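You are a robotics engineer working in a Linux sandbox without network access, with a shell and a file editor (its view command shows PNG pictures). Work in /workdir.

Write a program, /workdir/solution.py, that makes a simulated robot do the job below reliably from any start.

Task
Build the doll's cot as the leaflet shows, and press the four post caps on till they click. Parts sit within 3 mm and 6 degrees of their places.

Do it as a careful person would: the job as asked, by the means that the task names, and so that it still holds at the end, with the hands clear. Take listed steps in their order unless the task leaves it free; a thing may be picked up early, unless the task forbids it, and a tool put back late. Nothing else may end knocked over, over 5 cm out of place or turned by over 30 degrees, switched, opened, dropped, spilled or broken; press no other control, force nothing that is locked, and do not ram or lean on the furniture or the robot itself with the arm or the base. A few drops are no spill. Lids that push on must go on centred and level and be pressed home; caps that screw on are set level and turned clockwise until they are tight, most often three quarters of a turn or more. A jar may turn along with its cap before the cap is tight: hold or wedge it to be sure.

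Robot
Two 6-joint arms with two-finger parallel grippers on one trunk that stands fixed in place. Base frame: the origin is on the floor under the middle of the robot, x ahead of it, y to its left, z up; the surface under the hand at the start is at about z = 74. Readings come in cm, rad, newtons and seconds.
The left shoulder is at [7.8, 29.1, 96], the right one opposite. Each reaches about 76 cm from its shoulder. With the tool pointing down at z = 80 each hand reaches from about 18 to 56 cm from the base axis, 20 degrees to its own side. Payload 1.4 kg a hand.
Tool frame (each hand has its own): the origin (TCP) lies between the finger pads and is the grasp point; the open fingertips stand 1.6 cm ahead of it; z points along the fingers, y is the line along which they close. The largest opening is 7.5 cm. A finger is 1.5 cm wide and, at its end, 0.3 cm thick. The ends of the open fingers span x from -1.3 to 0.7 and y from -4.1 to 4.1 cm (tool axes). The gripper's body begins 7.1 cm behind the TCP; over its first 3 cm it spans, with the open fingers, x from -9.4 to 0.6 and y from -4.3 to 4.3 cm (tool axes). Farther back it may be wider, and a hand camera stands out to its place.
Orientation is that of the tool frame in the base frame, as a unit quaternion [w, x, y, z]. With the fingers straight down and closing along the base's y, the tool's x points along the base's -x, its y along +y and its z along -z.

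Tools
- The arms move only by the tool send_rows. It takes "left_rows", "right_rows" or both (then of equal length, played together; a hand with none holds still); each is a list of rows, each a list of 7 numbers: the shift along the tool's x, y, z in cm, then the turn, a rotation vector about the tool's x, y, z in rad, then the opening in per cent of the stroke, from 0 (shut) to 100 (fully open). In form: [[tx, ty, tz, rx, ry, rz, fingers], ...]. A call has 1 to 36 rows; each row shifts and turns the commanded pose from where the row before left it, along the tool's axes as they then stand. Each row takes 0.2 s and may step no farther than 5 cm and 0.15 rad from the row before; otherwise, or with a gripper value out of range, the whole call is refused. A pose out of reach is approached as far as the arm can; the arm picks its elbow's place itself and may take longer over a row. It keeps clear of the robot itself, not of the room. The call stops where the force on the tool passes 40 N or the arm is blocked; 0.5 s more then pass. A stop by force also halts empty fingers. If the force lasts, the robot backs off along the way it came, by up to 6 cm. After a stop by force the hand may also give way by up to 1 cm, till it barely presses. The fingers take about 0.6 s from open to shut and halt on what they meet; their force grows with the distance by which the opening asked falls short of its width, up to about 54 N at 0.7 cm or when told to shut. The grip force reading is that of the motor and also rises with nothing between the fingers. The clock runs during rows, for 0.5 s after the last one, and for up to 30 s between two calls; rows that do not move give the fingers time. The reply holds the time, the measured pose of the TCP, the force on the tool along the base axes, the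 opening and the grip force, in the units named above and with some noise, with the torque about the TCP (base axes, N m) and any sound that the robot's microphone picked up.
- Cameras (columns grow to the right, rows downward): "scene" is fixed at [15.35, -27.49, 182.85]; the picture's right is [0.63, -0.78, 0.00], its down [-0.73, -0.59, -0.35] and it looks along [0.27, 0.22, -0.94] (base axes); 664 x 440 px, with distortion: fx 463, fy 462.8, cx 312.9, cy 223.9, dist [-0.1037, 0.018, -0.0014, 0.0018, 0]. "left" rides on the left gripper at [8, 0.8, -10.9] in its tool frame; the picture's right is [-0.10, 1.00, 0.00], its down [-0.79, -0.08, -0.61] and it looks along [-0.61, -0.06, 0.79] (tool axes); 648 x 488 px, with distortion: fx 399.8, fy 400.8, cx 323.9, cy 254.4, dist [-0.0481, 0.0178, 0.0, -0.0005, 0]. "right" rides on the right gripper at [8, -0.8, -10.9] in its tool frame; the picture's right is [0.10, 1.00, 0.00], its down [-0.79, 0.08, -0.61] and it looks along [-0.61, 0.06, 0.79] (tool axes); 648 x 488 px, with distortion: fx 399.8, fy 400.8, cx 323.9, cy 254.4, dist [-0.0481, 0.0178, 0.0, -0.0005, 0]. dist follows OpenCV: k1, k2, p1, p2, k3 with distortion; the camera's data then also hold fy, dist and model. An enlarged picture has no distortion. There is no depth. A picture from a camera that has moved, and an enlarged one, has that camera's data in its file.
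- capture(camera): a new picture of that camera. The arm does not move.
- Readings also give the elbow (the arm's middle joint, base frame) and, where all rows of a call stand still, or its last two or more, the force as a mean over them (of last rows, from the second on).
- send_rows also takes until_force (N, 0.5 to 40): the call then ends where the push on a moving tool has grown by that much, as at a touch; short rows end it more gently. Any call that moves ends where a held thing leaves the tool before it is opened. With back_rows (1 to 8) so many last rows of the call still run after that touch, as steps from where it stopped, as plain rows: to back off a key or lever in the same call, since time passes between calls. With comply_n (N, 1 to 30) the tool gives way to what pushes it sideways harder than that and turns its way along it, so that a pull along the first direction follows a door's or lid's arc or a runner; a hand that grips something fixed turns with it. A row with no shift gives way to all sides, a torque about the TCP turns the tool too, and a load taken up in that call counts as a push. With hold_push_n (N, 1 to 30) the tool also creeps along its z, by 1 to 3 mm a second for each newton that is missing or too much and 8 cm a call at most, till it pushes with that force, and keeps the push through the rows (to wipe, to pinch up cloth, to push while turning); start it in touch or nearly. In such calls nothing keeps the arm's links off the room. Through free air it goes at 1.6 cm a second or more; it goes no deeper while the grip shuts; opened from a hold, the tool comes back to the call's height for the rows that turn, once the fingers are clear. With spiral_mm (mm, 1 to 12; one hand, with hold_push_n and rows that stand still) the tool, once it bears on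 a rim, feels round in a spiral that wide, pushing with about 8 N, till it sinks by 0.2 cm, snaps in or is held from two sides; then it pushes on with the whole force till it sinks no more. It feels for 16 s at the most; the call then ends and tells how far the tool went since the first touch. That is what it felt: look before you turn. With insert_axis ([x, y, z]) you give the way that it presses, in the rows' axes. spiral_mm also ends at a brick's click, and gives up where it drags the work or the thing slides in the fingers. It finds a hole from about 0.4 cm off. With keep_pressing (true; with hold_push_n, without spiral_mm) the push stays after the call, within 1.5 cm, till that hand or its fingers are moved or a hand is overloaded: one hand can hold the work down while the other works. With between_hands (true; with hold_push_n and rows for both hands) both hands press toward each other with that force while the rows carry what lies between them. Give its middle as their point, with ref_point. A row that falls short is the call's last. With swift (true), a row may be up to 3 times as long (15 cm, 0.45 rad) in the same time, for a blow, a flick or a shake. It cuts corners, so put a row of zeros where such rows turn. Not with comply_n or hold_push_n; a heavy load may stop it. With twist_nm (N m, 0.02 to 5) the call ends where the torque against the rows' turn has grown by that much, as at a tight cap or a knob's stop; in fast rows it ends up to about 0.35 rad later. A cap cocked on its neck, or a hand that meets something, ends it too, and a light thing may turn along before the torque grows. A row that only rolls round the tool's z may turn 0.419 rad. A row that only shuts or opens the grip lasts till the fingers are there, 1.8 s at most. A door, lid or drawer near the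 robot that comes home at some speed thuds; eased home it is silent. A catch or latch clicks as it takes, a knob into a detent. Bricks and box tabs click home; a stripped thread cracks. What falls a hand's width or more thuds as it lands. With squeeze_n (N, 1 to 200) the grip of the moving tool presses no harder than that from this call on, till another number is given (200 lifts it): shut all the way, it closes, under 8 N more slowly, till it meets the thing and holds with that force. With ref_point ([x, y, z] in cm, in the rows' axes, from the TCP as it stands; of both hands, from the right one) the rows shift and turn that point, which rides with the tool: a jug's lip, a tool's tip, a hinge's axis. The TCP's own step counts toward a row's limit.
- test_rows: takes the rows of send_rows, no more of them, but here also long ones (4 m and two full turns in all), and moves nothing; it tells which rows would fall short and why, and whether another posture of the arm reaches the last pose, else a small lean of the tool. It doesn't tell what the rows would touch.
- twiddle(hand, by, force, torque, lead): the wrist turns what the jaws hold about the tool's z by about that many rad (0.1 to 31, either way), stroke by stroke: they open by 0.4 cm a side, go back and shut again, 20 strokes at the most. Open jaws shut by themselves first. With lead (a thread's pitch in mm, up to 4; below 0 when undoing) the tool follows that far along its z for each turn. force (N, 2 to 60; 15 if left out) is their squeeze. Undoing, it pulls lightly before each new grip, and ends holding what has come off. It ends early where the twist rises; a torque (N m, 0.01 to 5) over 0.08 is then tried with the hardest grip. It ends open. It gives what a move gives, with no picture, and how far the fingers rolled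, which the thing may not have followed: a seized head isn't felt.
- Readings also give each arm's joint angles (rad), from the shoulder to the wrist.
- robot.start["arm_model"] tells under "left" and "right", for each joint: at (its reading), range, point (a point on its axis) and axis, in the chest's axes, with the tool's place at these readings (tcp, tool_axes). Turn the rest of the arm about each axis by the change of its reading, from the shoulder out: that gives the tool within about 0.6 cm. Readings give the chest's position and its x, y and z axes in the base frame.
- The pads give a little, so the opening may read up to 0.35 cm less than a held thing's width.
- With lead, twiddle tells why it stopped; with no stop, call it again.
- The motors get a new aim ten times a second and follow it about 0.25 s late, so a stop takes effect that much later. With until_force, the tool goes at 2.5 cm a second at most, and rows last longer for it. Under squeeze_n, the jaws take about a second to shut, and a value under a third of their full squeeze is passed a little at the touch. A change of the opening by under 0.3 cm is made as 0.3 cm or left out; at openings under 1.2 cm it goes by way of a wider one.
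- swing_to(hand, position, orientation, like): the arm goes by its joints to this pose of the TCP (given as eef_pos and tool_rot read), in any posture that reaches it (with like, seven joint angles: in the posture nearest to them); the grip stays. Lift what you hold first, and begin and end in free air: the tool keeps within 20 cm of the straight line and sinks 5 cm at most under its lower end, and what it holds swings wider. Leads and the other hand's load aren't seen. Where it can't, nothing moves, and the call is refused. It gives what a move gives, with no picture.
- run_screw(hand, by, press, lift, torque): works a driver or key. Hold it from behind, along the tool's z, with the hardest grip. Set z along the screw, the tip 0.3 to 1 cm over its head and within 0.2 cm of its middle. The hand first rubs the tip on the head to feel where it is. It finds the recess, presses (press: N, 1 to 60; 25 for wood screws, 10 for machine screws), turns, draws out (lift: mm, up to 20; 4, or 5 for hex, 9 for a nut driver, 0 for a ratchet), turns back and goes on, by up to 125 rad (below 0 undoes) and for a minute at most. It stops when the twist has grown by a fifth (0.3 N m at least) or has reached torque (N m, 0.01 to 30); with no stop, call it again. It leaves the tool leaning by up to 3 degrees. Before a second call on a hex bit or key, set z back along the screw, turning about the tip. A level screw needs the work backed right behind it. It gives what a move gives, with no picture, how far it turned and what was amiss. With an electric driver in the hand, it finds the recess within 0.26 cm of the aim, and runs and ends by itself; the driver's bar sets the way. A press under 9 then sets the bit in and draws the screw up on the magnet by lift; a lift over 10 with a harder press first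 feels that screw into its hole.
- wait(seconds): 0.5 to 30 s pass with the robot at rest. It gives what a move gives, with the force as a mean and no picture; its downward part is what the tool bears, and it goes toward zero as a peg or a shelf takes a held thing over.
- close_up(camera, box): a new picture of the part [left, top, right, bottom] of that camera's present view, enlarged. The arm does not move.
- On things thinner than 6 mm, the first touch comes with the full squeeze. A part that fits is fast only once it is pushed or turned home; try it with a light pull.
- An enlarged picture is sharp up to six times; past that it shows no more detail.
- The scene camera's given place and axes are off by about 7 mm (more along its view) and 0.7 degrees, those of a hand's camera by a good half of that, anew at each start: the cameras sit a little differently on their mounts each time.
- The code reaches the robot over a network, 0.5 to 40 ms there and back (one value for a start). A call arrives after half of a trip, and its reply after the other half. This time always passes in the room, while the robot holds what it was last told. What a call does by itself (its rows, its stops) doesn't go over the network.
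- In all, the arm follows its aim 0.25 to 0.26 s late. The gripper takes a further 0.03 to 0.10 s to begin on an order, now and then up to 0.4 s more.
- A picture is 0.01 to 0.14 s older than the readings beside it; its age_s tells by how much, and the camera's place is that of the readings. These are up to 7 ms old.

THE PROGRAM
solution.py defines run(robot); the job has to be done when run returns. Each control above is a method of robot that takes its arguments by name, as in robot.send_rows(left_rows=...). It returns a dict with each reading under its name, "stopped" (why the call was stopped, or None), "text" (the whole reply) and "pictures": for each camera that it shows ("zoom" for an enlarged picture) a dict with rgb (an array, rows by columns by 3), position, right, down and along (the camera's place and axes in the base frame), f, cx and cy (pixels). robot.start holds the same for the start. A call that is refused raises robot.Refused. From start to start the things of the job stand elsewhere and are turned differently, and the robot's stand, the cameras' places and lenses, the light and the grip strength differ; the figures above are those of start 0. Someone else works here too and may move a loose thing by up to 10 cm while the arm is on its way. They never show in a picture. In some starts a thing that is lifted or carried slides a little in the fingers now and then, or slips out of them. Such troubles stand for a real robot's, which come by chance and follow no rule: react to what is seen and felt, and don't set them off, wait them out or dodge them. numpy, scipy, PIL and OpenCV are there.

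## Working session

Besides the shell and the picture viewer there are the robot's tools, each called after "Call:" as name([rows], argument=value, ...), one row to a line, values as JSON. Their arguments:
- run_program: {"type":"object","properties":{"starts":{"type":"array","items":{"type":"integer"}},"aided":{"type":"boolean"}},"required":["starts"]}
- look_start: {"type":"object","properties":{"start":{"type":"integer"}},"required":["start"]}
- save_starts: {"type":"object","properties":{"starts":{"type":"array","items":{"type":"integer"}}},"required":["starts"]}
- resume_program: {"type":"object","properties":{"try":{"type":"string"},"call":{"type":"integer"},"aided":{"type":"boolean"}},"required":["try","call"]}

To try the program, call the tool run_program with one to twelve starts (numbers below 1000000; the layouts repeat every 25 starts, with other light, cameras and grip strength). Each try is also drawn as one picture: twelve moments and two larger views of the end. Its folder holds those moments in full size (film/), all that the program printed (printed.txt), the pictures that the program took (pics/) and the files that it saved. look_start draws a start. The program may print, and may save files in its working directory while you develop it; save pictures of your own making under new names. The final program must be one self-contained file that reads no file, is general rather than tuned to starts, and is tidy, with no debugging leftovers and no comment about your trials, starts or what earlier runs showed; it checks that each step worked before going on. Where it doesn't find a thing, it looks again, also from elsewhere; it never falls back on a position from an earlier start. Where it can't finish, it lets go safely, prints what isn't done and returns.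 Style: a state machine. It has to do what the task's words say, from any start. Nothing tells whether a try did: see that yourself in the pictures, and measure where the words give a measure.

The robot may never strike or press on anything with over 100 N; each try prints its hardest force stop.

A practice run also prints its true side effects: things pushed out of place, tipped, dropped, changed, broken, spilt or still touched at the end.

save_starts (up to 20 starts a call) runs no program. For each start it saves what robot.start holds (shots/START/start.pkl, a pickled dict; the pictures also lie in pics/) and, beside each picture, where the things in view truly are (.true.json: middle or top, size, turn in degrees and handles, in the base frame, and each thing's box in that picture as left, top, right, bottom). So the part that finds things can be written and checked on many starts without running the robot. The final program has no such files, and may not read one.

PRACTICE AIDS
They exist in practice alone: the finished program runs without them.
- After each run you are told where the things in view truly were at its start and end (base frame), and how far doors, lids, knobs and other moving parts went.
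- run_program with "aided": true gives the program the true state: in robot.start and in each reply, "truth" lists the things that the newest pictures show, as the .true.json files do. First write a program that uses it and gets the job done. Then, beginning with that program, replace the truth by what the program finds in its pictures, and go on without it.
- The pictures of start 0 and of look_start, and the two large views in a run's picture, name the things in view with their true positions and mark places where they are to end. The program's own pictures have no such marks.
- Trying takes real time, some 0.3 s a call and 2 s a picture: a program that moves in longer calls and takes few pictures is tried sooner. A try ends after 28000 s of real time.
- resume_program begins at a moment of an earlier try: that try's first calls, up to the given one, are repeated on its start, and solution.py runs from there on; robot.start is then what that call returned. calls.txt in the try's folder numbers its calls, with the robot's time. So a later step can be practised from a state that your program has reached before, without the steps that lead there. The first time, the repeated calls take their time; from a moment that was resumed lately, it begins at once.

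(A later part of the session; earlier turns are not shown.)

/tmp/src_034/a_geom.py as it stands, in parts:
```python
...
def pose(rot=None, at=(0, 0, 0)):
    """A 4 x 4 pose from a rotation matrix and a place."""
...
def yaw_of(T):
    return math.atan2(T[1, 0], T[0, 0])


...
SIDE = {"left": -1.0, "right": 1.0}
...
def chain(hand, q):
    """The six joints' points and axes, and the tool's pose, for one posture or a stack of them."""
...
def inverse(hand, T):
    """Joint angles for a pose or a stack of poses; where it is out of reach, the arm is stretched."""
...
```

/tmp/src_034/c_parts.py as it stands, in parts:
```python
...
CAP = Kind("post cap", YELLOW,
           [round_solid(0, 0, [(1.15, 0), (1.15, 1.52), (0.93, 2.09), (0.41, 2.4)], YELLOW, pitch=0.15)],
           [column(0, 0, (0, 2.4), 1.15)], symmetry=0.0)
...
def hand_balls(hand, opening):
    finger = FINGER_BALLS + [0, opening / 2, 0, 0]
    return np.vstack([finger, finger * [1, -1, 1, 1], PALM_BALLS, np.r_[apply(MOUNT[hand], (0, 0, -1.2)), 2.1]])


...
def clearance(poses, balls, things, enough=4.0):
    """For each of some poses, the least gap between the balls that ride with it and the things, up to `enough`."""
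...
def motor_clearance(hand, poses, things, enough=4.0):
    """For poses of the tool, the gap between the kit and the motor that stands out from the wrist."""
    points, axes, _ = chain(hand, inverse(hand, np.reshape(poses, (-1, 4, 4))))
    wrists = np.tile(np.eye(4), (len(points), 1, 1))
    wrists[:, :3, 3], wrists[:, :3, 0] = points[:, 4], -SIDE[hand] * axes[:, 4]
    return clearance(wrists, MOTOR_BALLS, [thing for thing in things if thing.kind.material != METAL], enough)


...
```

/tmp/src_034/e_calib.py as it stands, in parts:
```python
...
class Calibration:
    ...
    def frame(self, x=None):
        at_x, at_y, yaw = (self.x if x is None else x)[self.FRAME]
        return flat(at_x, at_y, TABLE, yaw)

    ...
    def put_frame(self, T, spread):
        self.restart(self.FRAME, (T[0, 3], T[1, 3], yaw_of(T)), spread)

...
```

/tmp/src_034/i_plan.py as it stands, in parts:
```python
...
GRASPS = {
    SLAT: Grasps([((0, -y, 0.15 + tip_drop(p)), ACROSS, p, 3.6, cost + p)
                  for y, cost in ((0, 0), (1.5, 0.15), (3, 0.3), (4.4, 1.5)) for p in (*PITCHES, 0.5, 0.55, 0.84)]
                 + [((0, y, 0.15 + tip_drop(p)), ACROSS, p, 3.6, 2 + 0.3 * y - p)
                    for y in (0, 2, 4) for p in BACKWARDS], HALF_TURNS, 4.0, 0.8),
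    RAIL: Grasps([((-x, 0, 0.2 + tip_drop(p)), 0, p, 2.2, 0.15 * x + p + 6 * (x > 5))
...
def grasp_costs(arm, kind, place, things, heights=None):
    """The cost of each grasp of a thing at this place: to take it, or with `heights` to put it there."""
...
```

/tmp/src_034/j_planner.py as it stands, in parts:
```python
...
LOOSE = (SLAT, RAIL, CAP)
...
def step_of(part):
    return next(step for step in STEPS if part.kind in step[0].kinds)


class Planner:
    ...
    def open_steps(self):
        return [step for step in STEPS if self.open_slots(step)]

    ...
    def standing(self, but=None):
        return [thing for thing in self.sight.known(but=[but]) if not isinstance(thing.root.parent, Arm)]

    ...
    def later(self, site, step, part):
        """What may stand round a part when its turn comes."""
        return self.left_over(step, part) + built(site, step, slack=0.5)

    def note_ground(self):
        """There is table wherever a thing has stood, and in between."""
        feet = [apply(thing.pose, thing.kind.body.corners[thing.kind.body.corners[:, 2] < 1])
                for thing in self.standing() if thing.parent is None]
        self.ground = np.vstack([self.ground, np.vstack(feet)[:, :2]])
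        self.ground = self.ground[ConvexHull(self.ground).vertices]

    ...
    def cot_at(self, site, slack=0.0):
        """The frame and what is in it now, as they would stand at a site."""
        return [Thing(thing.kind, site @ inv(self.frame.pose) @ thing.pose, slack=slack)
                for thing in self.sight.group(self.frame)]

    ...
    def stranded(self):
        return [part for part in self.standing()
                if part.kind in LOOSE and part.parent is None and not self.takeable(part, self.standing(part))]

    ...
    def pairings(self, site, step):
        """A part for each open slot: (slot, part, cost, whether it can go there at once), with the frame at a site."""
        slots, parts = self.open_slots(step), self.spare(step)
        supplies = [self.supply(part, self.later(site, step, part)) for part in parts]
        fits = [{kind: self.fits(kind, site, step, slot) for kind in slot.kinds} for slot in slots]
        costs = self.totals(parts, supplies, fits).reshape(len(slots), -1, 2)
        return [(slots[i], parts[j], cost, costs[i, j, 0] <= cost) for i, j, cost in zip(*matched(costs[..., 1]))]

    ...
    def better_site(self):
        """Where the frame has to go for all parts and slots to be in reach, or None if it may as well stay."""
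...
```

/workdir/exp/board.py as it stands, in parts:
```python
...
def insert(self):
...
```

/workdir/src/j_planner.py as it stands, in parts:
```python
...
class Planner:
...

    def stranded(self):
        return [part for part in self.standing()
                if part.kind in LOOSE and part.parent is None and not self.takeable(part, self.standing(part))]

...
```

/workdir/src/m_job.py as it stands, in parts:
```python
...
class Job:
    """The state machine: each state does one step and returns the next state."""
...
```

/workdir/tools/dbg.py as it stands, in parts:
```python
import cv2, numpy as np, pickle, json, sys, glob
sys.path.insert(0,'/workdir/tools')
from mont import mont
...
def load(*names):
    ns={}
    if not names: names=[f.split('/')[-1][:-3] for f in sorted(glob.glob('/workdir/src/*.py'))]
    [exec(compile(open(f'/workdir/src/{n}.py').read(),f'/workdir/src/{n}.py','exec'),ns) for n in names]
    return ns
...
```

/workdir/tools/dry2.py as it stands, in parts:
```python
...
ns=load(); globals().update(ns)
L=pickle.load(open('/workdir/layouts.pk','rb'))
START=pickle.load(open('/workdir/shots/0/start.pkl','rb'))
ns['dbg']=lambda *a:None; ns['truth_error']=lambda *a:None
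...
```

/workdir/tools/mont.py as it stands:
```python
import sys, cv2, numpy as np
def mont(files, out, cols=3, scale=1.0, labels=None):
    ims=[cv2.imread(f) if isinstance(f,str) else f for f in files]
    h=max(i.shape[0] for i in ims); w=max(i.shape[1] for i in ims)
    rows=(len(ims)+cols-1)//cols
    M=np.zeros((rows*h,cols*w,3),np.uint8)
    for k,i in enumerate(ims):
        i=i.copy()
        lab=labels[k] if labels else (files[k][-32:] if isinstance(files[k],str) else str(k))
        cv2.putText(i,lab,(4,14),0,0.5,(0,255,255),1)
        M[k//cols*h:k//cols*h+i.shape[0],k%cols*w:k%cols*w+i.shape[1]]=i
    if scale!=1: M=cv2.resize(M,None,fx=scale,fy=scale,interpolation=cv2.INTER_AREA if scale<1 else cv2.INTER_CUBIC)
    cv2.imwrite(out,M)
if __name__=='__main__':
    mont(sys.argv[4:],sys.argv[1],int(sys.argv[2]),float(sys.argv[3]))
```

```bash
cd /workdir && cat src/m_job.py
```

```text
# ---------------------------------------------------------------- the job

SURVEY = {"left": (-0.9, -0.6, -0.3, 0.0, 0.3), "right": (0.9, 0.55, 0.2, -0.1, -0.4, -0.7)}  # headings
CALIBRATION_VIEWS = 4
MOST_SETBACKS, MOST_SECONDS = 9, 4000  # for one part, and for the job
FRAME_WEIGHT, DRAG_PUSH = 4.0, 2.5
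PECKS = 0.05 * np.array([(0, 0), (0, 0), (2, 1), (-2, -1), (1, -2), (-1, 2)])


class Job:
    """The state machine: each state does one step and returns the next state."""

    def __init__(self, robot):
        self.link, self.calibration = Link(robot), Calibration()
        self.arms = {hand: Arm(self.link, self.calibration, hand) for hand in SIDE}
        self.sight = Sight(self.link, self.calibration)
        self.mover, self.planner = Mover(self.arms, self.sight), Planner(self.arms, self.sight)
        self.frame = self.sight.frame
        self.errand, self.searches, self.views, self.lost_at = None, 0, [], []
        self.askew, self.watched, self.surveyed = np.eye(4), False, False
        self.loose_caps, self.silent_caps = [], 0

    def step(self, state):
        try:
            return state()
        except (Trouble, np.linalg.LinAlgError) as trouble:
            print(f"Setback: {trouble}.")
            dbg("TROUBLE", trouble)
            self.planner.setbacks += 1
            return self.give_up if self.planner.setbacks > MOST_SETBACKS else self.recover

    @property
    def held(self):
        return next((thing for thing in self.sight.kit if isinstance(thing.parent, Arm)), None)

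    # ---- finding the kit

    def survey(self):
        """Each hand looks over its side of the table."""
        for arm in self.arms.values():
            arm.find_aim()
            self.mover.rest(arm)
        self.views = []
        for hand, arm in self.arms.items():
            own = []
            for i, heading in enumerate(SURVEY[hand]):
                heading += 0.1 * self.planner.setbacks * (-1) ** self.planner.setbacks
                self.mover.go(arm, fan_pose(hand, heading, *((26, 105, 0.3) if i % 2 else (20, 100, 0.0))))
                own.append(self.sight.look(arm))
            self.mover.rest(arm)
            self.sight.learn_mount(own)
            self.views += own
        if not self.sight.take_stock(self.views):
            raise Trouble("the frame is not in sight")
        return self.calibrate

    def calibrate(self):
        """Each hand looks at the frame from several sides, which tells how the hand truly lies."""
        for hand, arm in self.arms.items():
            height = OVERHEAD if self.sight.missing() else 12.0
            poses = self.mover.free_viewpoints(arm, apply(self.frame.pose, (0, 0, 6)), height)
            postures, taken = arm.solve(poses), [view.q for view in self.views if view.hand == hand]
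            for _ in range(CALIBRATION_VIEWS):
                novelty = np.linalg.norm((postures[:, None] - taken) * [1, 1, 1, 1, 1, 0.5], axis=2).min(1)
                self.mover.go(arm, poses[novelty.argmax()])
                taken.append(arm.q)
                self.views.append(self.sight.look(arm))
                self.sight.sight_frame(self.views[-1], wide=True)
            self.mover.rest(arm)
        self.sight.take_stock(self.views)
        self.views, self.surveyed, self.planner.setbacks = [], True, 0
        return self.choose

    def search(self):
        """Looks where a thing got lost and over the table, each time from other places, till nothing is missing."""
        self.searches += 1
        middle = np.array([45, -12, TABLE]) if self.frame.place is None else self.frame.pose[:3, 3]
        spots = [middle + (x, y, 0)
                 for x, y in ((0, 0), (14, 0), (-14, 0), (8, 22), (-10, 22), (12, -24), (-12, -24), (0, -42))]
        for spot in 2 * self.lost_at + spots:
            arm = self.arms["left" if spot[1] > (-1) ** self.searches * 12 else "right"]
            self.mover.rest(self.mover.other(arm))
            poses = self.mover.free_viewpoints(arm, spot)
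            self.mover.visit(arm, poses, self.planner.dice.random(len(poses)))
            view = self.sight.look(arm)
            if self.sight.sight_frame(view, wide=True) or self.frame.place is not None:
                for thing in self.sight.missing():
                    self.sight.find(thing, [view])
            if not self.sight.missing():
                break
        return self.choose

    # ---- choosing and fetching

    def choose(self):
        if self.loose_caps:
            return self.press_cap
        if not self.planner.open_steps():
            return self.finish
        if self.link.readings["t"] > MOST_SECONDS or self.frame.place is None and self.searches >= 3:
            return self.give_up
        if self.frame.place is None or self.sight.missing() and self.searches < 2:
            return self.search
        self.errand, self.askew, self.watched = self.planner.next_errand(self.held), np.eye(4), False
        if self.errand is None:
            self.planner.reconsider()
            self.searches = min(self.searches, 1)
            raise Trouble("there is no way to go on")
        return self.onward() if self.held else self.approach

    def onward(self):
        return self.hand_over if self.errand.sequel else self.carry if self.errand.slot else self.set_down

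    def sighted(self, view, thing, wide=True):
        """Looks for a thing in a view, and at the frame if that is in it too."""
        was = thing.root.place
        if thing.root is self.frame:
            return self.sight.sight_frame(view, wide=True)
        self.sight.sight_frame(view, wide=self.planner.setbacks > 0)
        fit = self.sight.sight_loose(view, thing.root, wide)
        if not fit:
            thing.root.place = was
        return fit

    def seek(self, arm, thing, near):
        """Looks for a thing from above, from up to three places; and once more at it if it turns up elsewhere."""
        for _ in range(2):
            was, others = thing.pose, [other for other in self.planner.standing() if other.root is not thing.root]
            views = self.mover.lookouts(arm, apply(was, (0, 0, min(thing.kind.height / 2, 6))), near, others)
            if not any(self.sighted(view, thing) for view in views):
                self.lose(thing.root)
            if not differs(was, thing.pose, 2.5, 0.4):
                return
            near = thing.pose @ inv(was) @ near

    def approach(self):
        """Goes to the thing and looks at it on the way and from close by."""
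        errand = self.errand
        arm, thing, was = errand.arm, errand.thing, (errand.thing.pose, self.frame.pose)

        def moved_meanwhile():
            return differs(was[0], thing.pose, 1.5, 0.2) or differs(was[1], self.frame.pose, 1.0, 0.1)

        self.mover.rest(self.mover.other(arm))
        self.mover.rise(arm)
        arm.set_opening(errand.width + 2 * errand.spare)
        self.seek(arm, thing, thing.pose @ errand.grasp)
        if not moved_meanwhile():
            self.mover.go(arm, lifted(thing.pose @ errand.grasp, errand.lift))
            if (not self.sighted(self.sight.look(arm), thing, wide=False)
                    and in_view(arm.hand, arm.pose, apply(thing.pose, (0, 0, thing.kind.height / 2)))):
                self.seek(arm, thing, arm.pose)
        dbg("change", to_vec(inv(was[0]) @ thing.pose))
        return self.choose if moved_meanwhile() else self.drag if isinstance(errand, Drag) else self.grip

    def descend(self, goal):
        """Comes straight down to just above a pose; sideways errors are put right before the fingertips can drag."""
        arm, lift = self.errand.arm, self.errand.lift
        if differs(arm.pose, lifted(goal, lift), 2.0, 0.2):
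            self.mover.go(arm, lifted(goal, lift))
        arm.glide(lifted(goal, lift - 1.0))
        arm.settle(lifted(goal, lift - 1.0), within=0.25, tries=2)
        arm.glide(lifted(goal, 0.7), speed=0.9)
        dbg("descent", arm.miss(lifted(goal, 0.7), (0, 0, 0), 6))
        if differs(arm.pose, lifted(goal, 0.4), 1.4, 0.15):
            raise Trouble(f"the hand is held up over the {self.errand.thing.kind.name}")
        arm.settle(lifted(goal, 0.6), within=0.35, tries=2)

    def shut(self, errand, goal, spread):
        """Shuts the fingers on the thing, and from then on knows it as held."""
        arm, thing = errand.arm, errand.thing
        arm.settle(goal, within=0.12, tries=3)
        arm.settle(goal, within=0.25, tries=3)
        dbg("grasp miss", arm.miss(goal, (0, 0, 0), 6))
        if differs(arm.pose, goal, 0.42, 0.1):
            raise Trouble(f"the hand is held up at the {thing.kind.name}")
        arm.set_opening(errand.width + 0.3)
        arm.set_opening(0)
        dbg("opening", arm.opening, errand.width)
        if not -0.45 < arm.opening - errand.width < 0.3:
            raise Trouble(f"the fingers missed the {thing.kind.name}")
        thing.place, thing.parent = from_vec(to_vec(inv(arm.pose) @ goal) * [1, 0, 1, 0, 1, 0]) @ inv(errand.grasp), arm
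        self.calibration.put_held(thing.place, spread)
        self.planner.filled = {slot: part for slot, part in self.planner.filled.items() if part is not thing}

    def grip(self):
        errand = self.errand
        arm, goal = errand.arm, errand.thing.pose @ errand.grasp
        self.descend(goal)
        self.shut(errand, goal, IN_HAND)
        if errand.thing is self.frame:
            arm.effort = np.array([0, 0, FRAME_WEIGHT]), apply(self.frame.place, (0, 0, 5))
        arm.glide(lifted(arm.pose, errand.hoist), free=False)
        self.draw_out(arm, 0.3)
        return self.onward()

    def draw_out(self, arm, gap):
        """Lifts a hand till it and its load are clear of what they were in."""
        for _ in range(5):
            if gaps(arm.hand, arm.pose, self.mover.balls(arm), self.sight.known(but=self.mover.load(arm)))[0] < gap:
                arm.glide(lifted(arm.pose, 2.5), free=False)

    def drag(self):
        """Hooks the shut fingers over the far edge of a flat part and draws it along."""
        errand = self.errand
        arm, part, start = errand.arm, errand.thing, errand.thing.pose @ errand.grasp
        self.descend(start)
        arm.effort = np.array([0, 0, -DRAG_PUSH]), FINGERTIPS.mean(0)
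        arm.glide(start, free=False)
        touched = arm.pose
        dbg("touch", arm.miss(start, (0, 0, 1.6), 6), arm.reading("ft_force"))
        arm.glide(errand.target @ errand.grasp, speed=0.8, free=False)
        dbg("drawn", arm.miss(errand.target @ errand.grasp, (0, 0, 1.6), 6), arm.reading("ft_force"))
        part.place = moved(part.place, (arm.pose - touched)[:3, 3] * [1, 1, 0])
        arm.relax()
        arm.glide(raised(arm.pose, errand.lift), free=False)
        self.seek(arm, part, arm.pose)
        dbg("dragged", to_vec(inv(errand.target) @ part.pose))
        return self.choose

    def let_go(self, arm, thing, place, parent=None):
        arm.relax()
        arm.set_opening(arm.opening + 2 * RELEASE + 0.1)
        thing.place, thing.parent = place, parent

    def set_down(self):
        """Lays a part, or stands the frame, on the table."""
        errand = self.errand
        arm, thing = errand.arm, errand.thing
        above = lifted(errand.target @ inv(thing.place), errand.hoist)
        if thing is self.frame:
            arm.glide(above, speed=1.0, free=False)
        else:
            self.mover.travel(arm, above)
            self.sight.sight_held(self.sight.look(arm), thing)
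        arm.glide(lifted(errand.target @ inv(thing.place), 0.5), speed=1.0, free=False)
        arm.effort = NO_FORCE
        arm.glide(raised(errand.target, -0.15) @ inv(thing.place), free=False)
        self.let_go(arm, thing, flat(*thing.pose[:2, 3], TABLE, yaw_of(thing.pose)))
        if thing is self.frame:
            self.calibration.put_frame(thing.place, FRAME_MOVED / 4)
        arm.glide(lifted(arm.pose, errand.lift))
        self.seek(arm, thing, arm.pose)
        dbg("set down", to_vec(inv(errand.target) @ thing.pose))
        return self.choose

    def hand_over(self):
        """The other hand takes the board over in the air."""
        giver, board, sequel = self.errand.arm, self.errand.thing, self.errand.sequel
        taker = sequel.arm
        self.mover.rest(taker)
        self.mover.travel(giver, self.errand.target @ inv(board.place))
        taker.set_opening(4.0)
        goal = board.pose @ sequel.grasp
        self.mover.go(taker, goal @ shift(z=-BACK_OFF))
        try:
            taker.glide(goal, speed=1.0)
            self.shut(sequel, goal, SLID * 0.6)
            self.errand = sequel
        finally:
            spare = self.mover.other(board.parent)
            spare.set_opening(4.0)
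            spare.glide(spare.pose @ shift(z=-BACK_OFF))
        self.mover.rest(giver)
        return self.carry

    # ---- setting a part in

    def aim_at(self, height):
        """The tool's pose that has the held part so high above its place."""
        return raised(self.frame.pose @ self.errand.target @ self.askew, height) @ inv(self.errand.thing.place)

    def height(self, point=(0, 0, 0)):
        """How high a point of the held part's foot is above its place."""
        return apply(inv(self.frame.pose @ self.errand.target) @ self.errand.thing.pose, point)[..., 2]

    def carry(self):
        """Looks at the frame, and brings the part over its slot."""
        arm, part, was = self.errand.arm, self.errand.thing, self.frame.pose
        self.mover.rest(self.mover.other(arm))
        self.seek(arm, self.frame, self.aim_at(0))
        if differs(was, self.frame.pose, 1.0, 0.1):
            return self.choose
        if part.kind not in BOARDS:
            self.sight.sight_held(self.sight.look(arm), part)
        if part.kind in DIPS:
            self.cock(0, 0)
        self.watched = part.kind in BOARDS
        # A board that has slid in the fingers shows only to the other hand, so it first stops higher up if it can.
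        heights = (3.2, 2.4, 1.5) if self.watched and self.planner.setbacks % 2 == 0 else (1.5,)
        *higher, low = (self.aim_at(self.errand.slot.entries[0] + height) for height in heights)
        self.mover.go(arm, *(T for T in higher if room(arm.solve(T)) > 2 * LEAST_ROOM), low)
        if self.watched:
            self.mover.watch(part, self.aim_at(0))
        self.sight_both()
        if differs(was, self.frame.pose, 1.0, 0.1):
            return self.choose
        return self.dip if part.kind in DIPS else self.enter

    def cock(self, x, y):
        way = DIPS[self.errand.thing.kind]
        self.askew = way.cocked(self.errand.grasp, x, way.inset + y, way.roll)

    def sight_both(self):
        """Looks at the frame and the held part; with the other hand too for a board, which its own sees edgewise."""
        arm, part = self.errand.arm, self.errand.thing
        views = [self.sight.look(eye) for eye in [self.mover.other(arm)] * self.watched + [arm]]
        frame_seen = any([self.sight.sight_frame(view, wide=view is views[0]) for view in views])
        part_seen = any(self.sight.sight_held(view, part)
                        for view in (views[:1] if part.kind in BOARDS else views[::-1]))
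        if not (frame_seen and part_seen):
            if self.watched:
                raise Trouble(f"the {(part if frame_seen else self.frame).kind.name} is out of sight")
            self.watched = True
            self.mover.watch(part, self.aim_at(0))
            self.sight_both()

    def foot(self):
        """The point of the tool that is steered, and how much a turn counts."""
        part = self.errand.thing
        return part.place[:3, 3], max(6.0, part.kind.half.max())

    def align(self, height):
        """Brings the held part to rest so high above its place, by sight."""
        arm = self.errand.arm
        for _ in range(3):
            for stop in np.arange(height, self.height() - self.askew[2, 3] - 0.3, 0.5)[::-1]:
                arm.creep(self.aim_at(stop), *self.foot())
            arm.settle(self.aim_at(height), *self.foot(), 0.07)
            self.sight_both()
            dbg("miss", arm.miss(self.aim_at(height), *self.foot()))
            if norm(arm.miss(self.aim_at(height), *self.foot())[:2]) < 0.1:
                break

    def touch_down(self, entry):
        self.align(entry + 0.5)
        for stop in (0.3, 0.1, -0.15):
            self.errand.arm.creep(self.aim_at(entry + stop), *self.foot())

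    def back_out(self, entry):
        arm = self.errand.arm
        arm.relax()
        arm.glide(raised(arm.pose, entry + 1.2 + self.askew[2, 3] - self.height()), free=False)
        self.calibration.doubt(self.calibration.FRAME, FRAME_NUDGED)
        self.sight_both()

    def pecks(self):
        """Where to try beside the opening's seeming place; in every other round farther off."""
        return PECKS * (1 + self.planner.setbacks % 2)

    def enter(self):
        """Lowers the part onto its opening; where it does not sink in, lifts it and tries close by."""
        arm, part, entry = self.errand.arm, self.errand.thing, self.errand.slot.entries[0]
        self.link.heard = ""
        for x, y in self.pecks():
            self.askew = shift(x, y)
            self.touch_down(entry)
            arm.glide(raised(arm.pose, -0.5), free=False)
            arm.press((0, 0, -4), self.foot()[0])
            dbg("  press", self.height() - entry)
            if self.height() < entry - (0.8 if part.kind is RAIL else 0.45):
                return self.seat
            self.back_out(entry)
        raise Trouble(f"the {part.kind.name} does not go in")

    def dip(self):
        """Dips one end of a slat or board into its guide, then sways the other end down into the guide opposite."""
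        arm, part, (top, entry) = self.errand.arm, self.errand.thing, self.errand.slot.entries
        way = DIPS[part.kind]
        corners = way.corners(self.errand.grasp)
        if part.kind in BOARDS:
            self.align(top + 0.6)
        for x, y in self.pecks():
            self.cock(x, y)
            self.touch_down(entry)
            arm.press((0, 0, -2.5), apply(part.place, corners[0]))
            dbg("  press", self.height(corners) - entry)
            if self.height(corners[0]) < entry - 0.38:
                path = []
                for depth, *sway in way.sway:
                    self.askew = way.cocked(self.errand.grasp, x, *sway)
                    path.append(self.aim_at(entry + depth))
                arm.follow(arm.solve(np.array(path)), still=1, free=False)
                arm.press((0, 0, -2), apply(part.place, corners[1]))
                dbg("  swayed", self.height(corners) - entry)
            arm.relax()
            self.calibration.doubt(self.calibration.FRAME, FRAME_NUDGED)
            self.sight_both()
            depths = self.height(corners) - entry
            dbg("  corners", depths)
            if depths.max() < -0.3:
                return self.seat
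            if part.kind in BOARDS and abs(depths).min() < 0.3:
                self.learn_touch(corners[abs(depths).argmin()])
            self.back_out(entry)
        raise Trouble(f"the {part.kind.name} does not go in")

    def learn_touch(self, corner):
        """A corner of the board rests on a post, which tells its height better than a picture does."""
        calibration, arm = self.calibration, self.errand.arm

        def gap_at(x):
            return apply(calibration.tool(arm.hand, arm.q, x) @ calibration.held(x), corner)[2] - TABLE - POST_TOP

        calibration.learn_touch(gap_at, 0.05)
        self.errand.thing.place, self.frame.place = calibration.held(), calibration.frame()

    def seat(self):
        """Pushes the part home, a cap till it clicks, and lets go."""
        errand = self.errand
        arm, part = errand.arm, errand.thing
        self.askew = np.eye(4)
        arm.glide(self.aim_at(0), speed=0.8, free=False)
        dbg("  down", self.height())
        for _ in range(0 if self.height() > 1.3 else 6 if part.kind is CAP else 3):
            arm.press((0, 0, -4.5), self.foot()[0])
            dbg("  home", self.height(), arm.reading("ft_force"), self.link.heard)
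            if self.clicked() if part.kind is CAP else self.height() < 0.1:
                break
        if self.height() > (1.3 if part.kind is CAP else 0.4):
            self.back_out(errand.slot.entries[-1])
            raise Trouble(f"the {part.kind.name} sticks")
        self.let_go(arm, part, errand.target, self.frame)
        self.planner.filled[errand.slot] = part
        if part.kind is CAP and not self.clicked():
            self.loose_caps.append(errand)
        arm.glide(raised(arm.pose, 3.0))
        return self.go_on if part.kind is CAP and self.clicked() else self.check

    def go_on(self):
        self.planner.setbacks = 0
        return self.choose

    def clicked(self):
        return "snap" in self.link.heard or "click" in self.link.heard

    def press_cap(self):
        """Presses on a cap that has not clicked yet, with the tips of the shut fingers."""
        self.errand = errand = self.loose_caps[0]
        arm, top = errand.arm, apply(errand.thing.pose, (0, 0, CAP.height))
        goal = errand.thing.pose @ errand.grasp
        tips = apply(goal, FINGERTIPS)
        goal = moved(goal, top - np.r_[tips.mean(0)[:2], tips[:, 2].min()])
        self.mover.rest(self.mover.other(arm))
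        self.mover.travel(arm, raised(goal, errand.lift))
        arm.set_opening(0)
        self.descend(goal)
        arm.settle(raised(goal, 0.1), FINGERTIPS.mean(0))
        self.link.heard = ""
        for _ in range(7):
            if not self.clicked():
                arm.press((0, 0, -4.5), FINGERTIPS.mean(0))
                dbg("  tip", arm.miss(goal, FINGERTIPS.mean(0), 6), arm.reading("ft_force"))
        arm.relax()
        arm.glide(raised(arm.pose, errand.lift))
        self.silent_caps += not self.clicked()
        self.loose_caps.remove(errand)
        return self.choose

    def looks_at(self, part):
        """Views of a part in the frame: from where a hand is, then from above."""
        arm = self.errand.arm
        yield self.sight.look(self.mover.other(arm) if self.watched else arm)
        self.mover.rest(self.mover.other(arm))
        yield from self.mover.lookouts(arm, apply(part.pose, (0, 0, part.kind.height / 2)), arm.pose)

    def check(self):
        """Looks whether the part sits in its place. If the views show it askew or absent, the slot is open again."""
        errand, part = self.errand, self.errand.thing
        self.calibration.doubt(self.calibration.FRAME, FRAME_NUDGED)
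        askew, empty = [], 0
        for view in self.looks_at(part):
            if self.sight.sight_frame(view):
                fit, other = (self.sight.fit_placed(view, part, free) for free in (False, True))
                dbg("placed", fit.count, round(fit.share, 2), fit.x, truth_error(self.sight, part), round(fit.colour, 2), "other", other.hits, fit.hits, other.x)
                proud = (other.good(25, 0.6, 0.0) and other.hits > 1.25 * fit.hits and other.colour >= fit.colour
                         and (other.pose - part.pose)[2, 3] > 0.25)
                if proud or fit.good(25, 0.6, 0.0) and fit.x[2] > 0.3:
                    askew.append(other.pose)
                elif fit.good(25, 0.55, 0.0):
                    break
                empty += fit.count >= 25 and max(fit.colour, other.colour) < 0.25
            if len(askew) == 2 or empty == 3:
                del self.planner.filled[errand.slot]
                self.loose_caps = [loose for loose in self.loose_caps if loose is not errand]
                if len(askew) < 2:
                    self.lose(part)
                part.place = inv(self.frame.pose) @ askew[-1]
                raise Trouble(f"the {part.kind.name} sits askew")
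        return self.go_on

    # ---- setbacks and the end

    def forget(self, thing):
        self.lost_at = [np.r_[thing.pose[:2, 3], TABLE]]
        thing.place, thing.parent, self.searches = None, None, 0

    def lose(self, thing):
        self.forget(thing)
        raise Trouble(f"the {thing.kind.name} is gone")

    def recover(self):
        """Takes stock of what the hands still hold, and draws them back."""
        for arm in self.arms.values():
            if self.errand and (arm is self.errand.arm or self.watched):
                arm.failures.append(arm.q)
            thing = next(iter(self.mover.load(arm)), None)
            if thing and arm.opening < GRASPS[thing.kind].widths[0] - 0.35:
                dbg("LOST", thing.kind.name, thing.pose[:3, 3])
                self.forget(thing)
                thing = None
            if thing is self.frame:
                self.errand.target = flat(*thing.pose[:2, 3], TABLE, yaw_of(thing.pose))
                return self.set_down
            arm.relax()
            if not thing and arm.grip == 0:
                arm.set_opening(arm.opening + 1.2)
            self.draw_out(arm, 1.0)
        return self.choose if self.surveyed else self.survey

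    def park(self):
        for arm in self.arms.values():
            self.mover.rest(arm)

    def finish(self):
        self.park()
        print(f"Not done: {self.silent_caps} of the caps did not click." if self.silent_caps else "The cot is built.")

    def lay_down(self):
        self.errand = self.held and self.planner.relay(self.held)
        if self.errand:
            self.set_down()

    def give_up(self):
        """Lays down what is held, draws the hands back and says what is left to do."""
        for action in (self.lay_down, self.park):
            try:
                action()
            except Trouble as trouble:
                print(f"Setback: {trouble}.")
        left = [f"{len(self.planner.open_slots(step))} {' or '.join(kind.name for kind in step[0].kinds)}"
                for step in self.planner.open_steps()]
        if self.loose_caps or self.silent_caps:
            left.append(f"the click of {len(self.loose_caps) + self.silent_caps} post cap")
        print("Not done:", ", ".join(left or ["drawing the hands back"]))


def run(robot):
    job = Job(robot)
    state = job.survey
    while state:
        state = job.step(state)
```

```bash
cd /workdir && cat > /tmp/l6.py <<'EOF'
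import sys,time; sys.path.insert(0,'/workdir/tools')
from dbg import *
ns=load(); globals().update(ns)
L=pickle.load(open('/workdir/layouts.pk','rb'))
START=pickle.load(open('/workdir/shots/0/start.pkl','rb'))
ns['dbg']=lambda *a:None
class R: start=dict(START,t=0); Refused=KeyError
job=Job(R)
for t,p in zip(job.sight.kit,L[6]): t.place=p
job.calibration.put_frame(job.frame.place,np.ones(3)*.1)
P=job.planner; P.note_ground()
print('frame',job.frame.pose[:2,3],yaw_of(job.frame.pose))
for t in job.sight.kit:
    if t.kind in LOOSE: print(t.kind.name,t.pose[:2,3].round(1),round(yaw_of(t.pose),2))
st=P.stranded(); print('stranded',[(t.kind.name,t.pose[:2,3].round(1)) for t in st])
orig=P.outlook
def ol(site,stranded):
    c=orig(site,stranded); print(site[:2,3].round(1),round(yaw_of(site),2),np.round(sum(c),1),np.round(max(c),1),len(c)); return c
P.outlook=ol
s=P.better_site(); print(s[:2,3])
for part in st:
    soon=[thing for thing in P.standing(part) if thing.root is not P.frame] + P.cot_at(s, 0.5)
    for name,things in (('soon',soon),('later',P.later(s,step_of(part),part))):
        print(name,[grasp_costs(a,part.kind,part.pose,things).min() for a in P.arms.values()])
for step in P.open_steps():
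    print([(p.kind.name,p.pose[:2,3].round(1).tolist(),round(c,1),d) for _,p,c,d in P.pairings(s,step)])
EOF
python3 /tmp/l6.py
```

```text
frame [ 35.984 -13.788] 1.567458241923494
top rail [ 32.1 -49.2] 1.57
top rail [ 27.2 -42. ] 1.49
slat [ 44.9 -38.7] 0.38
slat [ 59.2 -48.6] 2.22
slat [ 43.5 -59.8] 1.29
post cap [ 23.6 -20. ] 0.08
post cap [24.8 -8.7] -0.04
post cap [ 17.4 -49.4] 0.01
post cap [16.5 -7.6] 0.08
stranded [('post cap', array([16.5, -7.6]))]
[ 36.  -13.8] 1.57 175.6 100.0 20
[ 39.5 -16. ] 1.57 161.2 100.0 20
[ 39.5 -16. ] 1.05 173.6 100.0 20
[ 42.  -18.5] 1.57 163.8 100.0 20
[ 44.5 -16. ] 1.57 169.6 100.0 20
[ 37.  -18.5] 1.31 174.1 100.0 20
[ 34.5 -21. ] 1.31 179.2 100.0 20
[ 39.5 -21. ] 1.57 170.6 100.0 20
[ 39.5 -16. ] 2.62 176.3 100.0 20
[ 42. -16.] 2.09 179.0 100.0 20
[ 34.5 -13.5] 1.05 172.9 100.0 20
[ 42.  -23.5] 1.31 171.8 100.0 20
[ 42.  -23.5] 1.83 167.0 100.0 20
[ 39.5 -18.5] 2.09 178.8 100.0 20
[ 37.  -18.5] 0.79 169.4 100.0 20
[ 42.  -18.5] 1.05 170.0 100.0 20
[ 39.5 -26. ] 2.09 179.4 100.0 20
[ 47.  -18.5] 1.57 175.8 100.0 20
[ 44.5 -21. ] 1.57 169.0 100.0 20
[ 42. -31.] 1.83 172.4 100.0 20
[ 39.5 -21. ] 0.79 172.9 100.0 20
[ 44.5 -36. ] 1.83 178.5 100.0 20
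[ 44.5 -26. ] 1.57 174.2 100.0 20
[ 37.  -23.5] 1.05 172.6 100.0 20
[ 39.5 -21. ] 2.88 180.3 100.0 20
[ 44.5 -41. ] 1.57 188.2 100.0 20
[ 44.5 -28.5] 2.09 172.4 100.0 20
[ 39.5 -26. ] 1.57 180.3 100.0 20
[ 39.5 -11. ] 2.88 169.8 100.0 20
[ 32. -21.] 0.79 269.2 100.0 20
[ 47.  -33.5] 1.83 180.4 100.0 20
[ 39.5 -16. ]
soon [np.float64(inf), np.float64(inf)]
later [np.float64(inf), np.float64(inf)]
[('slat', [43.5, -59.8], np.float64(4.4), np.True_), ('slat', [44.9, -38.7], np.float64(1.4), np.True_), ('slat', [59.2, -48.6], np.float64(8.0), np.True_)]
[('footboard', [42.3, 4.2], np.float64(1.8), np.True_), ('headboard', [43.8, 11.6], np.float64(2.0), np.True_)]
[('spindle', [29.8, 10.7], np.float64(1.9), np.True_), ('spindle', [25.8, 20.2], np.float64(2.5), np.True_), ('spindle', [30.3, 15.2], np.float64(2.2), np.True_), ('spindle', [25.3, 15.7], np.float64(2.1), np.True_), ('spindle', [24.3, 6.8], np.float64(1.6), np.True_), ('spindle', [29.3, 6.3], np.float64(1.7), np.True_), ('spindle', [24.8, 11.3], np.float64(1.9), np.True_), ('spindle', [30.8, 19.7], np.float64(2.3), np.True_)]
[('top rail', [32.1, -49.2], np.float64(2.2), np.True_), ('top rail', [27.2, -42.0], np.float64(2.2), np.True_)]
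[('post cap', [17.4, -49.4], np.float64(4.3), np.True_), ('post cap', [16.5, -7.6], np.float64(11.0), np.False_), ('post cap', [23.6, -20.0], np.float64(4.1), np.True_), ('post cap', [24.8, -8.7], np.float64(3.5), np.True_)]
```

```bash
cd /workdir && cat src/h_route.py src/f_arm.py; grep -n "MOTOR_BALLS\|def motor_clearance" -A8 src/c_parts.py | head -70
```

```text
# ---------------------------------------------------------------- ways through the room

LEAST_ROOM = 0.35  # how near a planned pose may come to the arm's limits


def azimuth(hand, point):
    return math.atan2(point[1] - shoulder(hand)[1], point[0] - shoulder(hand)[0])


def fan_pose(hand, heading, radius=24.0, height=100.0, pitch=0.0):
    """A pose high over the near part of the table, facing away from the shoulder."""
    return tool_pose((*shoulder(hand)[:2] + radius * np.array([math.cos(heading), math.sin(heading)]), height),
                     heading, pitch)


def rest_pose(hand):
    return fan_pose(hand, -0.45 * SIDE[hand])


def gaps(hand, poses, balls, things, enough=4.0):
    """The least room round a hand, its load and its wrist at some poses."""
    return np.min([clearance(poses, balls, things, enough), motor_clearance(hand, poses, things, enough),
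                   height_over_table(poses, balls)], 0)


def viewpoints(arm, target, distances, sightlines):
    """Poses in reach from which the hand's camera looks down at a point, along one of some lines past its fingers."""
    poses = []
    for swerve, pitch in itertools.product(np.linspace(-1.5, 1.5, 11), np.arange(-0.6, 0.9, 0.2)):
        T = tool_pose((0, 0, 0), azimuth(arm.hand, target) + swerve, pitch)
        poses += [moved(T, target - apply(T @ MOUNT[arm.hand], distance * unit(line))) for distance in distances
                  for line in sightlines]
    poses = np.array(poses)
    return poses[room(arm.solve(poses)) > 1.5]


def in_view(hand, T, point):
    """Whether the camera has a point in its picture, on the near side of the fingers, with the tool at this pose."""
    x, y, z = apply(inv(T @ MOUNT[hand]), point)
    return abs(x) < 0.6 * z and -0.5 * z < y < 0.1 * z


def escapes(hand, T):
    """Poses where a way may begin or end: above and behind a pose, and ahead of it if it is at the robot's edge."""
    inward, back = -unit((T[:3, 3] - shoulder(hand)) * [1, 1, 0]), unit(T[:3, 0] * [1, 1, 0] - T[:3, 2] * [1, 1, 0])
    ways, poses = [0 * back, 4 * inward, 10 * inward, 18 * inward, 5 * back, 12 * back], []
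    if T[0, 3] < 32 and T[2, 3] < TABLE + 12:
        ways += [np.array([ahead, 0, 0]) for ahead in (5, 11)]
    for height, way in itertools.product((0, 2.5, 5, 9, 14, 19), ways):
        away = moved(T, way + [0, 0, height])
        poses += [away, nudged(away, np.r_[0, 0, 0, 0.35 * np.cross((0, 0, 1), inward)])]
    return poses[2:]


def route(arm, goal, balls, things):
    """Postures up to a goal between which moves by the joints keep the balls clear of the things; or None."""
    hand = arm.hand
    fan = [fan_pose(hand, SIDE[hand] * heading, *rest) for heading in (-0.5, -0.1, 0.3, 0.7, 1.0)
           for rest in ((22, 101, 0.0), (30, 107, 0.45))]
    poses = np.array([arm.pose, goal, *escapes(hand, arm.pose), *escapes(hand, goal), *fan])
    q, free = arm.solve(poses), gaps(hand, poses, balls, things)
    marks = np.array([(0, 0, 0, 1), (-9, 0, -9, 1), (9, 0, -11, 1), (0, 12, 0, 1)])
    marks = (marks @ poses.transpose(0, 2, 1))[..., :3]
    apart = np.linalg.norm(marks[:, None] - marks, axis=-1).max(-1)

    @functools.cache
    def passable(a, b, margin):
        """The margin is waived near the ends, as far as they are close to something themselves."""
        stops = arm.pose_at(np.linspace(q[a], q[b], 2 + int(apart[a, b] / min(margin, 1.5))))
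        funnels = [free[end] - 0.2 + 0.15 * np.linalg.norm(stops[:, :3, 3] - poses[end, :3, 3], axis=1)
                   for end in (0, 1)]
        return (gaps(hand, stops, balls, things, margin) >= np.minimum(np.minimum(*funnels), margin)).all()

    for margin in (2.5, 1.3, 0.6):
        usable = (room(q) > LEAST_ROOM) & (free >= np.minimum(margin, free[:2].min() - 0.1))
        usable[:2] = True
        cost = (apart + 4.0) * np.outer(usable, usable)
        for _ in range(250):
            before, path = csgraph.dijkstra(cost, indices=0, return_predecessors=True)[1], [1]
            if before[1] < 0:
                break
            while path[0]:
                path.insert(0, before[path[0]])
            blocked = next((leg for leg in zip(path, path[1:]) if not passable(*leg, margin)), None)
            if blocked is None:
                return q[path[1:]]
            cost[blocked] = 0
            cost[:, blocked] += 2.0 * (cost[:, blocked] > 0)
    return None


# ---------------------------------------------------------------- moving an arm

STIFFNESS = np.array([6500.0, 7100.0, 7400.0, 1500.0, 1500.0, 1200.0])  # N cm for each rad that a joint trails
FRICTION = np.radians([0.25, 0.6, 0.5, 0.35, 0.4, 0.4])  # how far a moving joint trails, as a first guess
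RELUCTANCE = np.array([12.0, 3.0, 3.0, 0.5, 0.5, 0.3])  # small corrections are left to the wrist, which has less play
BLOCKED = 0.06  # a joint that trails by this much more than its friction is held back
NO_FORCE = np.zeros(3), np.zeros(3)


class Trouble(Exception):
    """A step did not work as it should."""


class Link:
    """The robot, its newest readings and the sounds that it has picked up."""

    def __init__(self, robot):
        self.robot, self.readings, self.heard = robot, robot.start, ""

    def call(self, control, **arguments):
        try:
            self.readings = getattr(self.robot, control)(**arguments)
        except self.robot.Refused as refusal:
            raise Trouble(f"{control} was refused: {refusal}") from None
        self.heard += str(self.readings.get("heard") or "")
        return self.readings


def eased(length):
    """Shares of a way, one for each row, that start and end gently and never step by more than 1 / length."""
    rows = max(math.ceil(length * math.pi / 2), math.ceil(3 * math.sqrt(length)), 1)
    return (1 - np.cos(np.arange(1, rows + 1) * math.pi / rows)) / 2


class Arm:
    """One soft arm. `q` and `aim` are joint angles as read and as commanded; poses are true ones.

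    `effort` is a force, and the point of the tool where it acts, that the arm keeps up while it moves.
    """

    def __init__(self, link, calibration, hand):
        self.link, self.calibration, self.hand = link, calibration, hand
        self.aim, self.friction, self.grip, self.effort = self.q, FRICTION.copy(), 100.0, NO_FORCE
        self.failures = []
        self.ways = np.zeros(6)  # how each joint last moved, as long as it is still pulled that way

    def reading(self, name):
        return self.link.readings[f"{self.hand}_{name}"]

    @property
    def q(self):
        w, x, y, z = self.reading("tool_rot")
        return inverse(self.hand, pose(Rotation.from_quat([x, y, z, w]).as_matrix(), self.reading("eef_pos")))

    @property
    def pose(self):
        return self.pose_at(self.q)

    @property
    def opening(self):
        return self.reading("opening")

    def limbs(self, q=None):
        """The hand and the forearm, now or in a posture, as things to keep clear of."""
        q = self.q if q is None else q
        elbow, wrist = chain(self.hand, q)[0][2:4]
        along = unit(wrist - elbow)
        side = unit(np.cross((0, 0, 1), along))
        return [Thing(HAND, self.pose_at(q)),
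                Thing(FOREARM_TUBE, pose(np.c_[side, np.cross(along, side), along], elbow))]

    def shyness(self, q):
        """Costs for postures near those in which a step went wrong."""
        return sum(5 * np.exp(-((q - posture) ** 2).sum(-1) / 0.08) for posture in self.failures)

    def pose_at(self, q):
        return self.calibration.tool(self.hand, q)

    def solve(self, T):
        return self.calibration.solve(self.hand, T)

    def strain(self, q, force, point):
        """How far the aim has to lie beyond the joints for a point of the tool to exert a force."""
        return jacobian(self.hand, q, apply(forward(self.hand, q), point))[:3].T @ force / STIFFNESS

    @property
    def lead(self):
        return self.aim - self.q - self.strain(self.q, *self.effort)

    def send(self, aims, still=0):
        """Commands these joint angles in turn, then stands still for some rows."""
        rows, last = [], forward(self.hand, self.aim)
        for T in forward(self.hand, np.clip(np.reshape(aims, (-1, 6)), JOINT_LOW, JOINT_HIGH)):
            step = to_vec(inv(last) @ T)
            count = max(1, math.ceil(max(norm(step[:3]) / 4.5, norm(step[3:]) / 0.14)))
            stops = [between(last, T, i / count) for i in range(count + 1)]
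            rows += [[*map(float, to_vec(inv(a) @ b)), self.grip] for a, b in zip(stops, stops[1:])]
            last = T
        rows += [[0.0] * 6 + [self.grip]] * still
        was = self.q
        for first in range(0, len(rows), 36):
            reply = self.link.call("send_rows", **{f"{self.hand}_rows": rows[first:first + 36]})
            if reply["stopped"] or "out of reach" in reply["text"]:
                self.find_aim()
                raise Trouble(f"the {self.hand} arm {reply['stopped'] or 'fell short'}")
        aim, went = inverse(self.hand, last), self.q - was
        self.ways = np.where(abs(aim - self.aim) < 1e-4, self.ways,
                             np.sign(went) * (abs(went) > 6e-4) * (went * (aim - self.q) > 0))
        self.aim = aim

    def find_aim(self):
        """After a stop the commanded pose is unknown: commands the pose where the tool is."""
        self.aim, self.ways = self.q, np.zeros(6)
        self.link.call("swing_to", hand=self.hand, position=self.reading("eef_pos"),
                       orientation=self.reading("tool_rot"), like=self.reading("joint angles"))

    def follow(self, path, still=0, free=True):
        """Runs through these joint angles; each joint is led by as much as its friction makes it trail."""
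        aims, lead, last, run = [], np.clip(self.lead, -self.friction, self.friction), self.q, np.zeros(6)
        for q in path:
            run = np.where((q - last) * run >= 0, run, 0) + q - last
            lead = np.where(abs(run) > 0.001, np.sign(run) * self.friction, lead)
            aims.append(q + lead + self.strain(q, *self.effort))
            last = q
        self.send(aims, still)
        if free and self.effort is NO_FORCE:
            trailed = np.clip(self.lead * np.sign(run), 0, 0.02)
            self.friction += 0.35 * (trailed - self.friction) * (abs(run) > 0.008)

    def swing(self, postures, speed=3.0):
        """Goes by the joints through these postures, at most `speed` cm a row."""
        path, last = [], self.q
        for q in postures:
            step = to_vec(inv(forward(self.hand, last)) @ forward(self.hand, q))
            length = max(norm(step[:3]), 28 * norm(step[3:]), 28 * abs(q - last).max()) / speed
            path += [last + share * (q - last) for share in eased(length)]
            last = q
        self.follow(path, still=1)

    def glide(self, goal, speed=1.5, still=1, free=True):
        """Takes the tool along a straight line."""
        start = self.pose
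        step = to_vec(inv(start) @ goal)
        shares = eased(max(norm(step[:3]), 20 * norm(step[3:])) / speed)
        self.follow(self.solve(np.array([between(start, goal, share) for share in shares])), still, free)

    def miss(self, goal, point, lever):
        """How far a point of the tool is from its place at the goal, and the turn that is left times a lever."""
        now = self.pose
        return np.r_[apply(goal, point) - apply(now, point), lever * rotvec(goal @ inv(now))]

    def creep(self, goal, point, lever):
        """One small step to a pose. A joint that turns back first has its friction to cross."""
        J = jacobian(self.hand, self.q, apply(self.pose, point)) * np.repeat([1, lever], 3)[:, None]
        step = np.linalg.solve(J.T @ J + np.diag(RELUCTANCE ** 2), J.T @ self.miss(goal, point, lever))
        way = np.sign(step) * (abs(step) * np.linalg.norm(J, axis=0) > 0.02)
        slack = np.maximum(self.friction - self.lead * way, 0) * (way != self.ways)
        self.send([self.aim + abs(way) * step + 0.8 * way * slack], still=1)

    def settle(self, goal, point=(0, 0, 0), lever=6.0, within=0.1, tries=4):
        """Creeps till the tool is at a pose, or till something holds it back."""
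        for _ in range(tries):
            if norm(self.miss(goal, point, lever)) < within or (abs(self.lead) - self.friction).max() > BLOCKED:
                break
            self.creep(goal, point, lever)

    def press(self, force, point, rows=3):
        """Adds a force, exerted at a point of the tool, to what the arm does now."""
        extra = self.strain(self.q, force, point)
        self.send([self.aim + extra * (i + 1) / rows for i in range(rows)], still=2)

    def relax(self):
        """Takes the push off what the tool touches, so that it stays put when it comes free."""
        self.effort = NO_FORCE
        self.send([(self.aim + self.q) / 2, self.q], still=1)

    def set_opening(self, opening):
        self.grip = float(np.clip(100 * opening / FULL_OPENING, 0, 100))
        self.send([], still=2)
135:MOTOR_BALLS = np.array([(x, 0, 0, 3.3) for x in (5.0, 8.0)])  # along the axis of the wrist's middle joint
136-
137-
138-def hand_balls(hand, opening):
139-    finger = FINGER_BALLS + [0, opening / 2, 0, 0]
140-    return np.vstack([finger, finger * [1, -1, 1, 1], PALM_BALLS, np.r_[apply(MOUNT[hand], (0, 0, -1.2)), 2.1]])
141-
142-
143-def guarded(balls):
--
213:def motor_clearance(hand, poses, things, enough=4.0):
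214-    """For poses of the tool, the gap between the kit and the motor that stands out from the wrist."""
215-    points, axes, _ = chain(hand, inverse(hand, np.reshape(poses, (-1, 4, 4))))
216-    wrists = np.tile(np.eye(4), (len(points), 1, 1))
217-    wrists[:, :3, 3], wrists[:, :3, 0] = points[:, 4], -SIDE[hand] * axes[:, 4]
218:    return clearance(wrists, MOTOR_BALLS, [thing for thing in things if thing.kind.material != METAL], enough)
219-
220-
221-def height_over_table(poses, balls):
222-    poses = np.reshape(poses, (-1, 4, 4))
223-    return (poses[:, 2, :3] @ balls[:, :3].T + poses[:, 2, 3:] - balls[:, 3]).min(1) - TABLE
```

```bash
cd /workdir && cat >> /tmp/l6.py <<'EOF'
part=st[0]; G=GRASPS[CAP]
for a in P.arms.values():
  c=grasp_costs(a,CAP,part.pose,[])
  print(a.hand,'alone',[(round(G.pitches[i],2),j,round(c[i,j],1)) for i,j in zip(*np.where(np.isfinite(c)))])
  things=[t for t in P.standing(part) if t.root is not P.frame]
  c2=grasp_costs(a,CAP,part.pose,things)
  print(a.hand,'no frame',[(round(G.pitches[i],2),j,round(c2[i,j],1)) for i,j in zip(*np.where(np.isfinite(c2)))])
  for i,j in zip(*np.where(np.isfinite(c))):
    T=part.pose@G.poses[i,j]
    pts,ax,_=chain(a.hand,inverse(a.hand,T[None]))
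    print(i,j,'wrist',pts[0,4].round(1),'motor',(pts[0,4]-8*SIDE[a.hand]*ax[0,4]).round(1),[(t.kind.name,round(float(motor_clearance(a.hand,T,[t])[0]),1),round(float(clearance(T,hand_balls(a.hand,4.1),[t])[0]),1)) for t in things+P.cot_at(s) if min(motor_clearance(a.hand,T,[t])[0],clearance(T,hand_balls(a.hand,4.1),[t])[0])<1.5])
EOF
sed -i 's/^s=P.better_site.*/s=flat(39.5,-16,74,1.57)/' /tmp/l6.py; python3 /tmp/l6.py | tail -22
```

```text
slat [ 44.9 -38.7] 0.38
slat [ 59.2 -48.6] 2.22
slat [ 43.5 -59.8] 1.29
post cap [ 23.6 -20. ] 0.08
post cap [24.8 -8.7] -0.04
post cap [ 17.4 -49.4] 0.01
post cap [16.5 -7.6] 0.08
stranded [('post cap', array([16.5, -7.6]))]
soon [np.float64(inf), np.float64(inf)]
later [np.float64(inf), np.float64(inf)]
[('slat', [43.5, -59.8], np.float64(4.4), np.True_), ('slat', [44.9, -38.7], np.float64(1.4), np.True_), ('slat', [59.2, -48.6], np.float64(8.0), np.True_)]
[('footboard', [42.3, 4.2], np.float64(1.8), np.True_), ('headboard', [43.8, 11.6], np.float64(2.0), np.True_)]
[('spindle', [29.8, 10.7], np.float64(1.9), np.True_), ('spindle', [25.8, 20.2], np.float64(2.5), np.True_), ('spindle', [25.3, 15.7], np.float64(2.1), np.True_), ('spindle', [30.3, 15.2], np.float64(2.2), np.True_), ('spindle', [29.3, 6.3], np.float64(1.7), np.True_), ('spindle', [24.3, 6.8], np.float64(1.6), np.True_), ('spindle', [24.8, 11.3], np.float64(1.9), np.True_), ('spindle', [30.8, 19.7], np.float64(2.3), np.True_)]
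[('top rail', [32.1, -49.2], np.float64(2.2), np.True_), ('top rail', [27.2, -42.0], np.float64(2.2), np.True_)]
[('post cap', [17.4, -49.4], np.float64(4.3), np.True_), ('post cap', [16.5, -7.6], np.float64(11.0), np.False_), ('post cap', [23.6, -20.0], np.float64(4.1), np.True_), ('post cap', [24.8, -8.7], np.float64(3.5), np.True_)]
left alone [(np.float64(-0.6), np.int64(0), np.float64(2.3))]
left no frame []
1 0 wrist [29.9 -6.6 87.2] motor [ 34.1 -12.9  84.7] [('post cap', 4.0, -0.3), ('frame', 2.0, -2.5)]
right alone [(np.float64(-0.6), np.int64(0), np.float64(2.1)), (np.float64(-0.6), np.int64(23), np.float64(3.4))]
right no frame []
1 0 wrist [29.9 -6.6 87.2] motor [34.9 -1.6 83.5] [('post cap', 4.0, -0.3), ('frame', -3.8, -2.5)]
1 23 wrist [ 29.7 -10.1  87.2] motor [35.3 -5.4 84. ] [('post cap', 4.0, 0.9), ('frame', -2.2, 0.8)]
```

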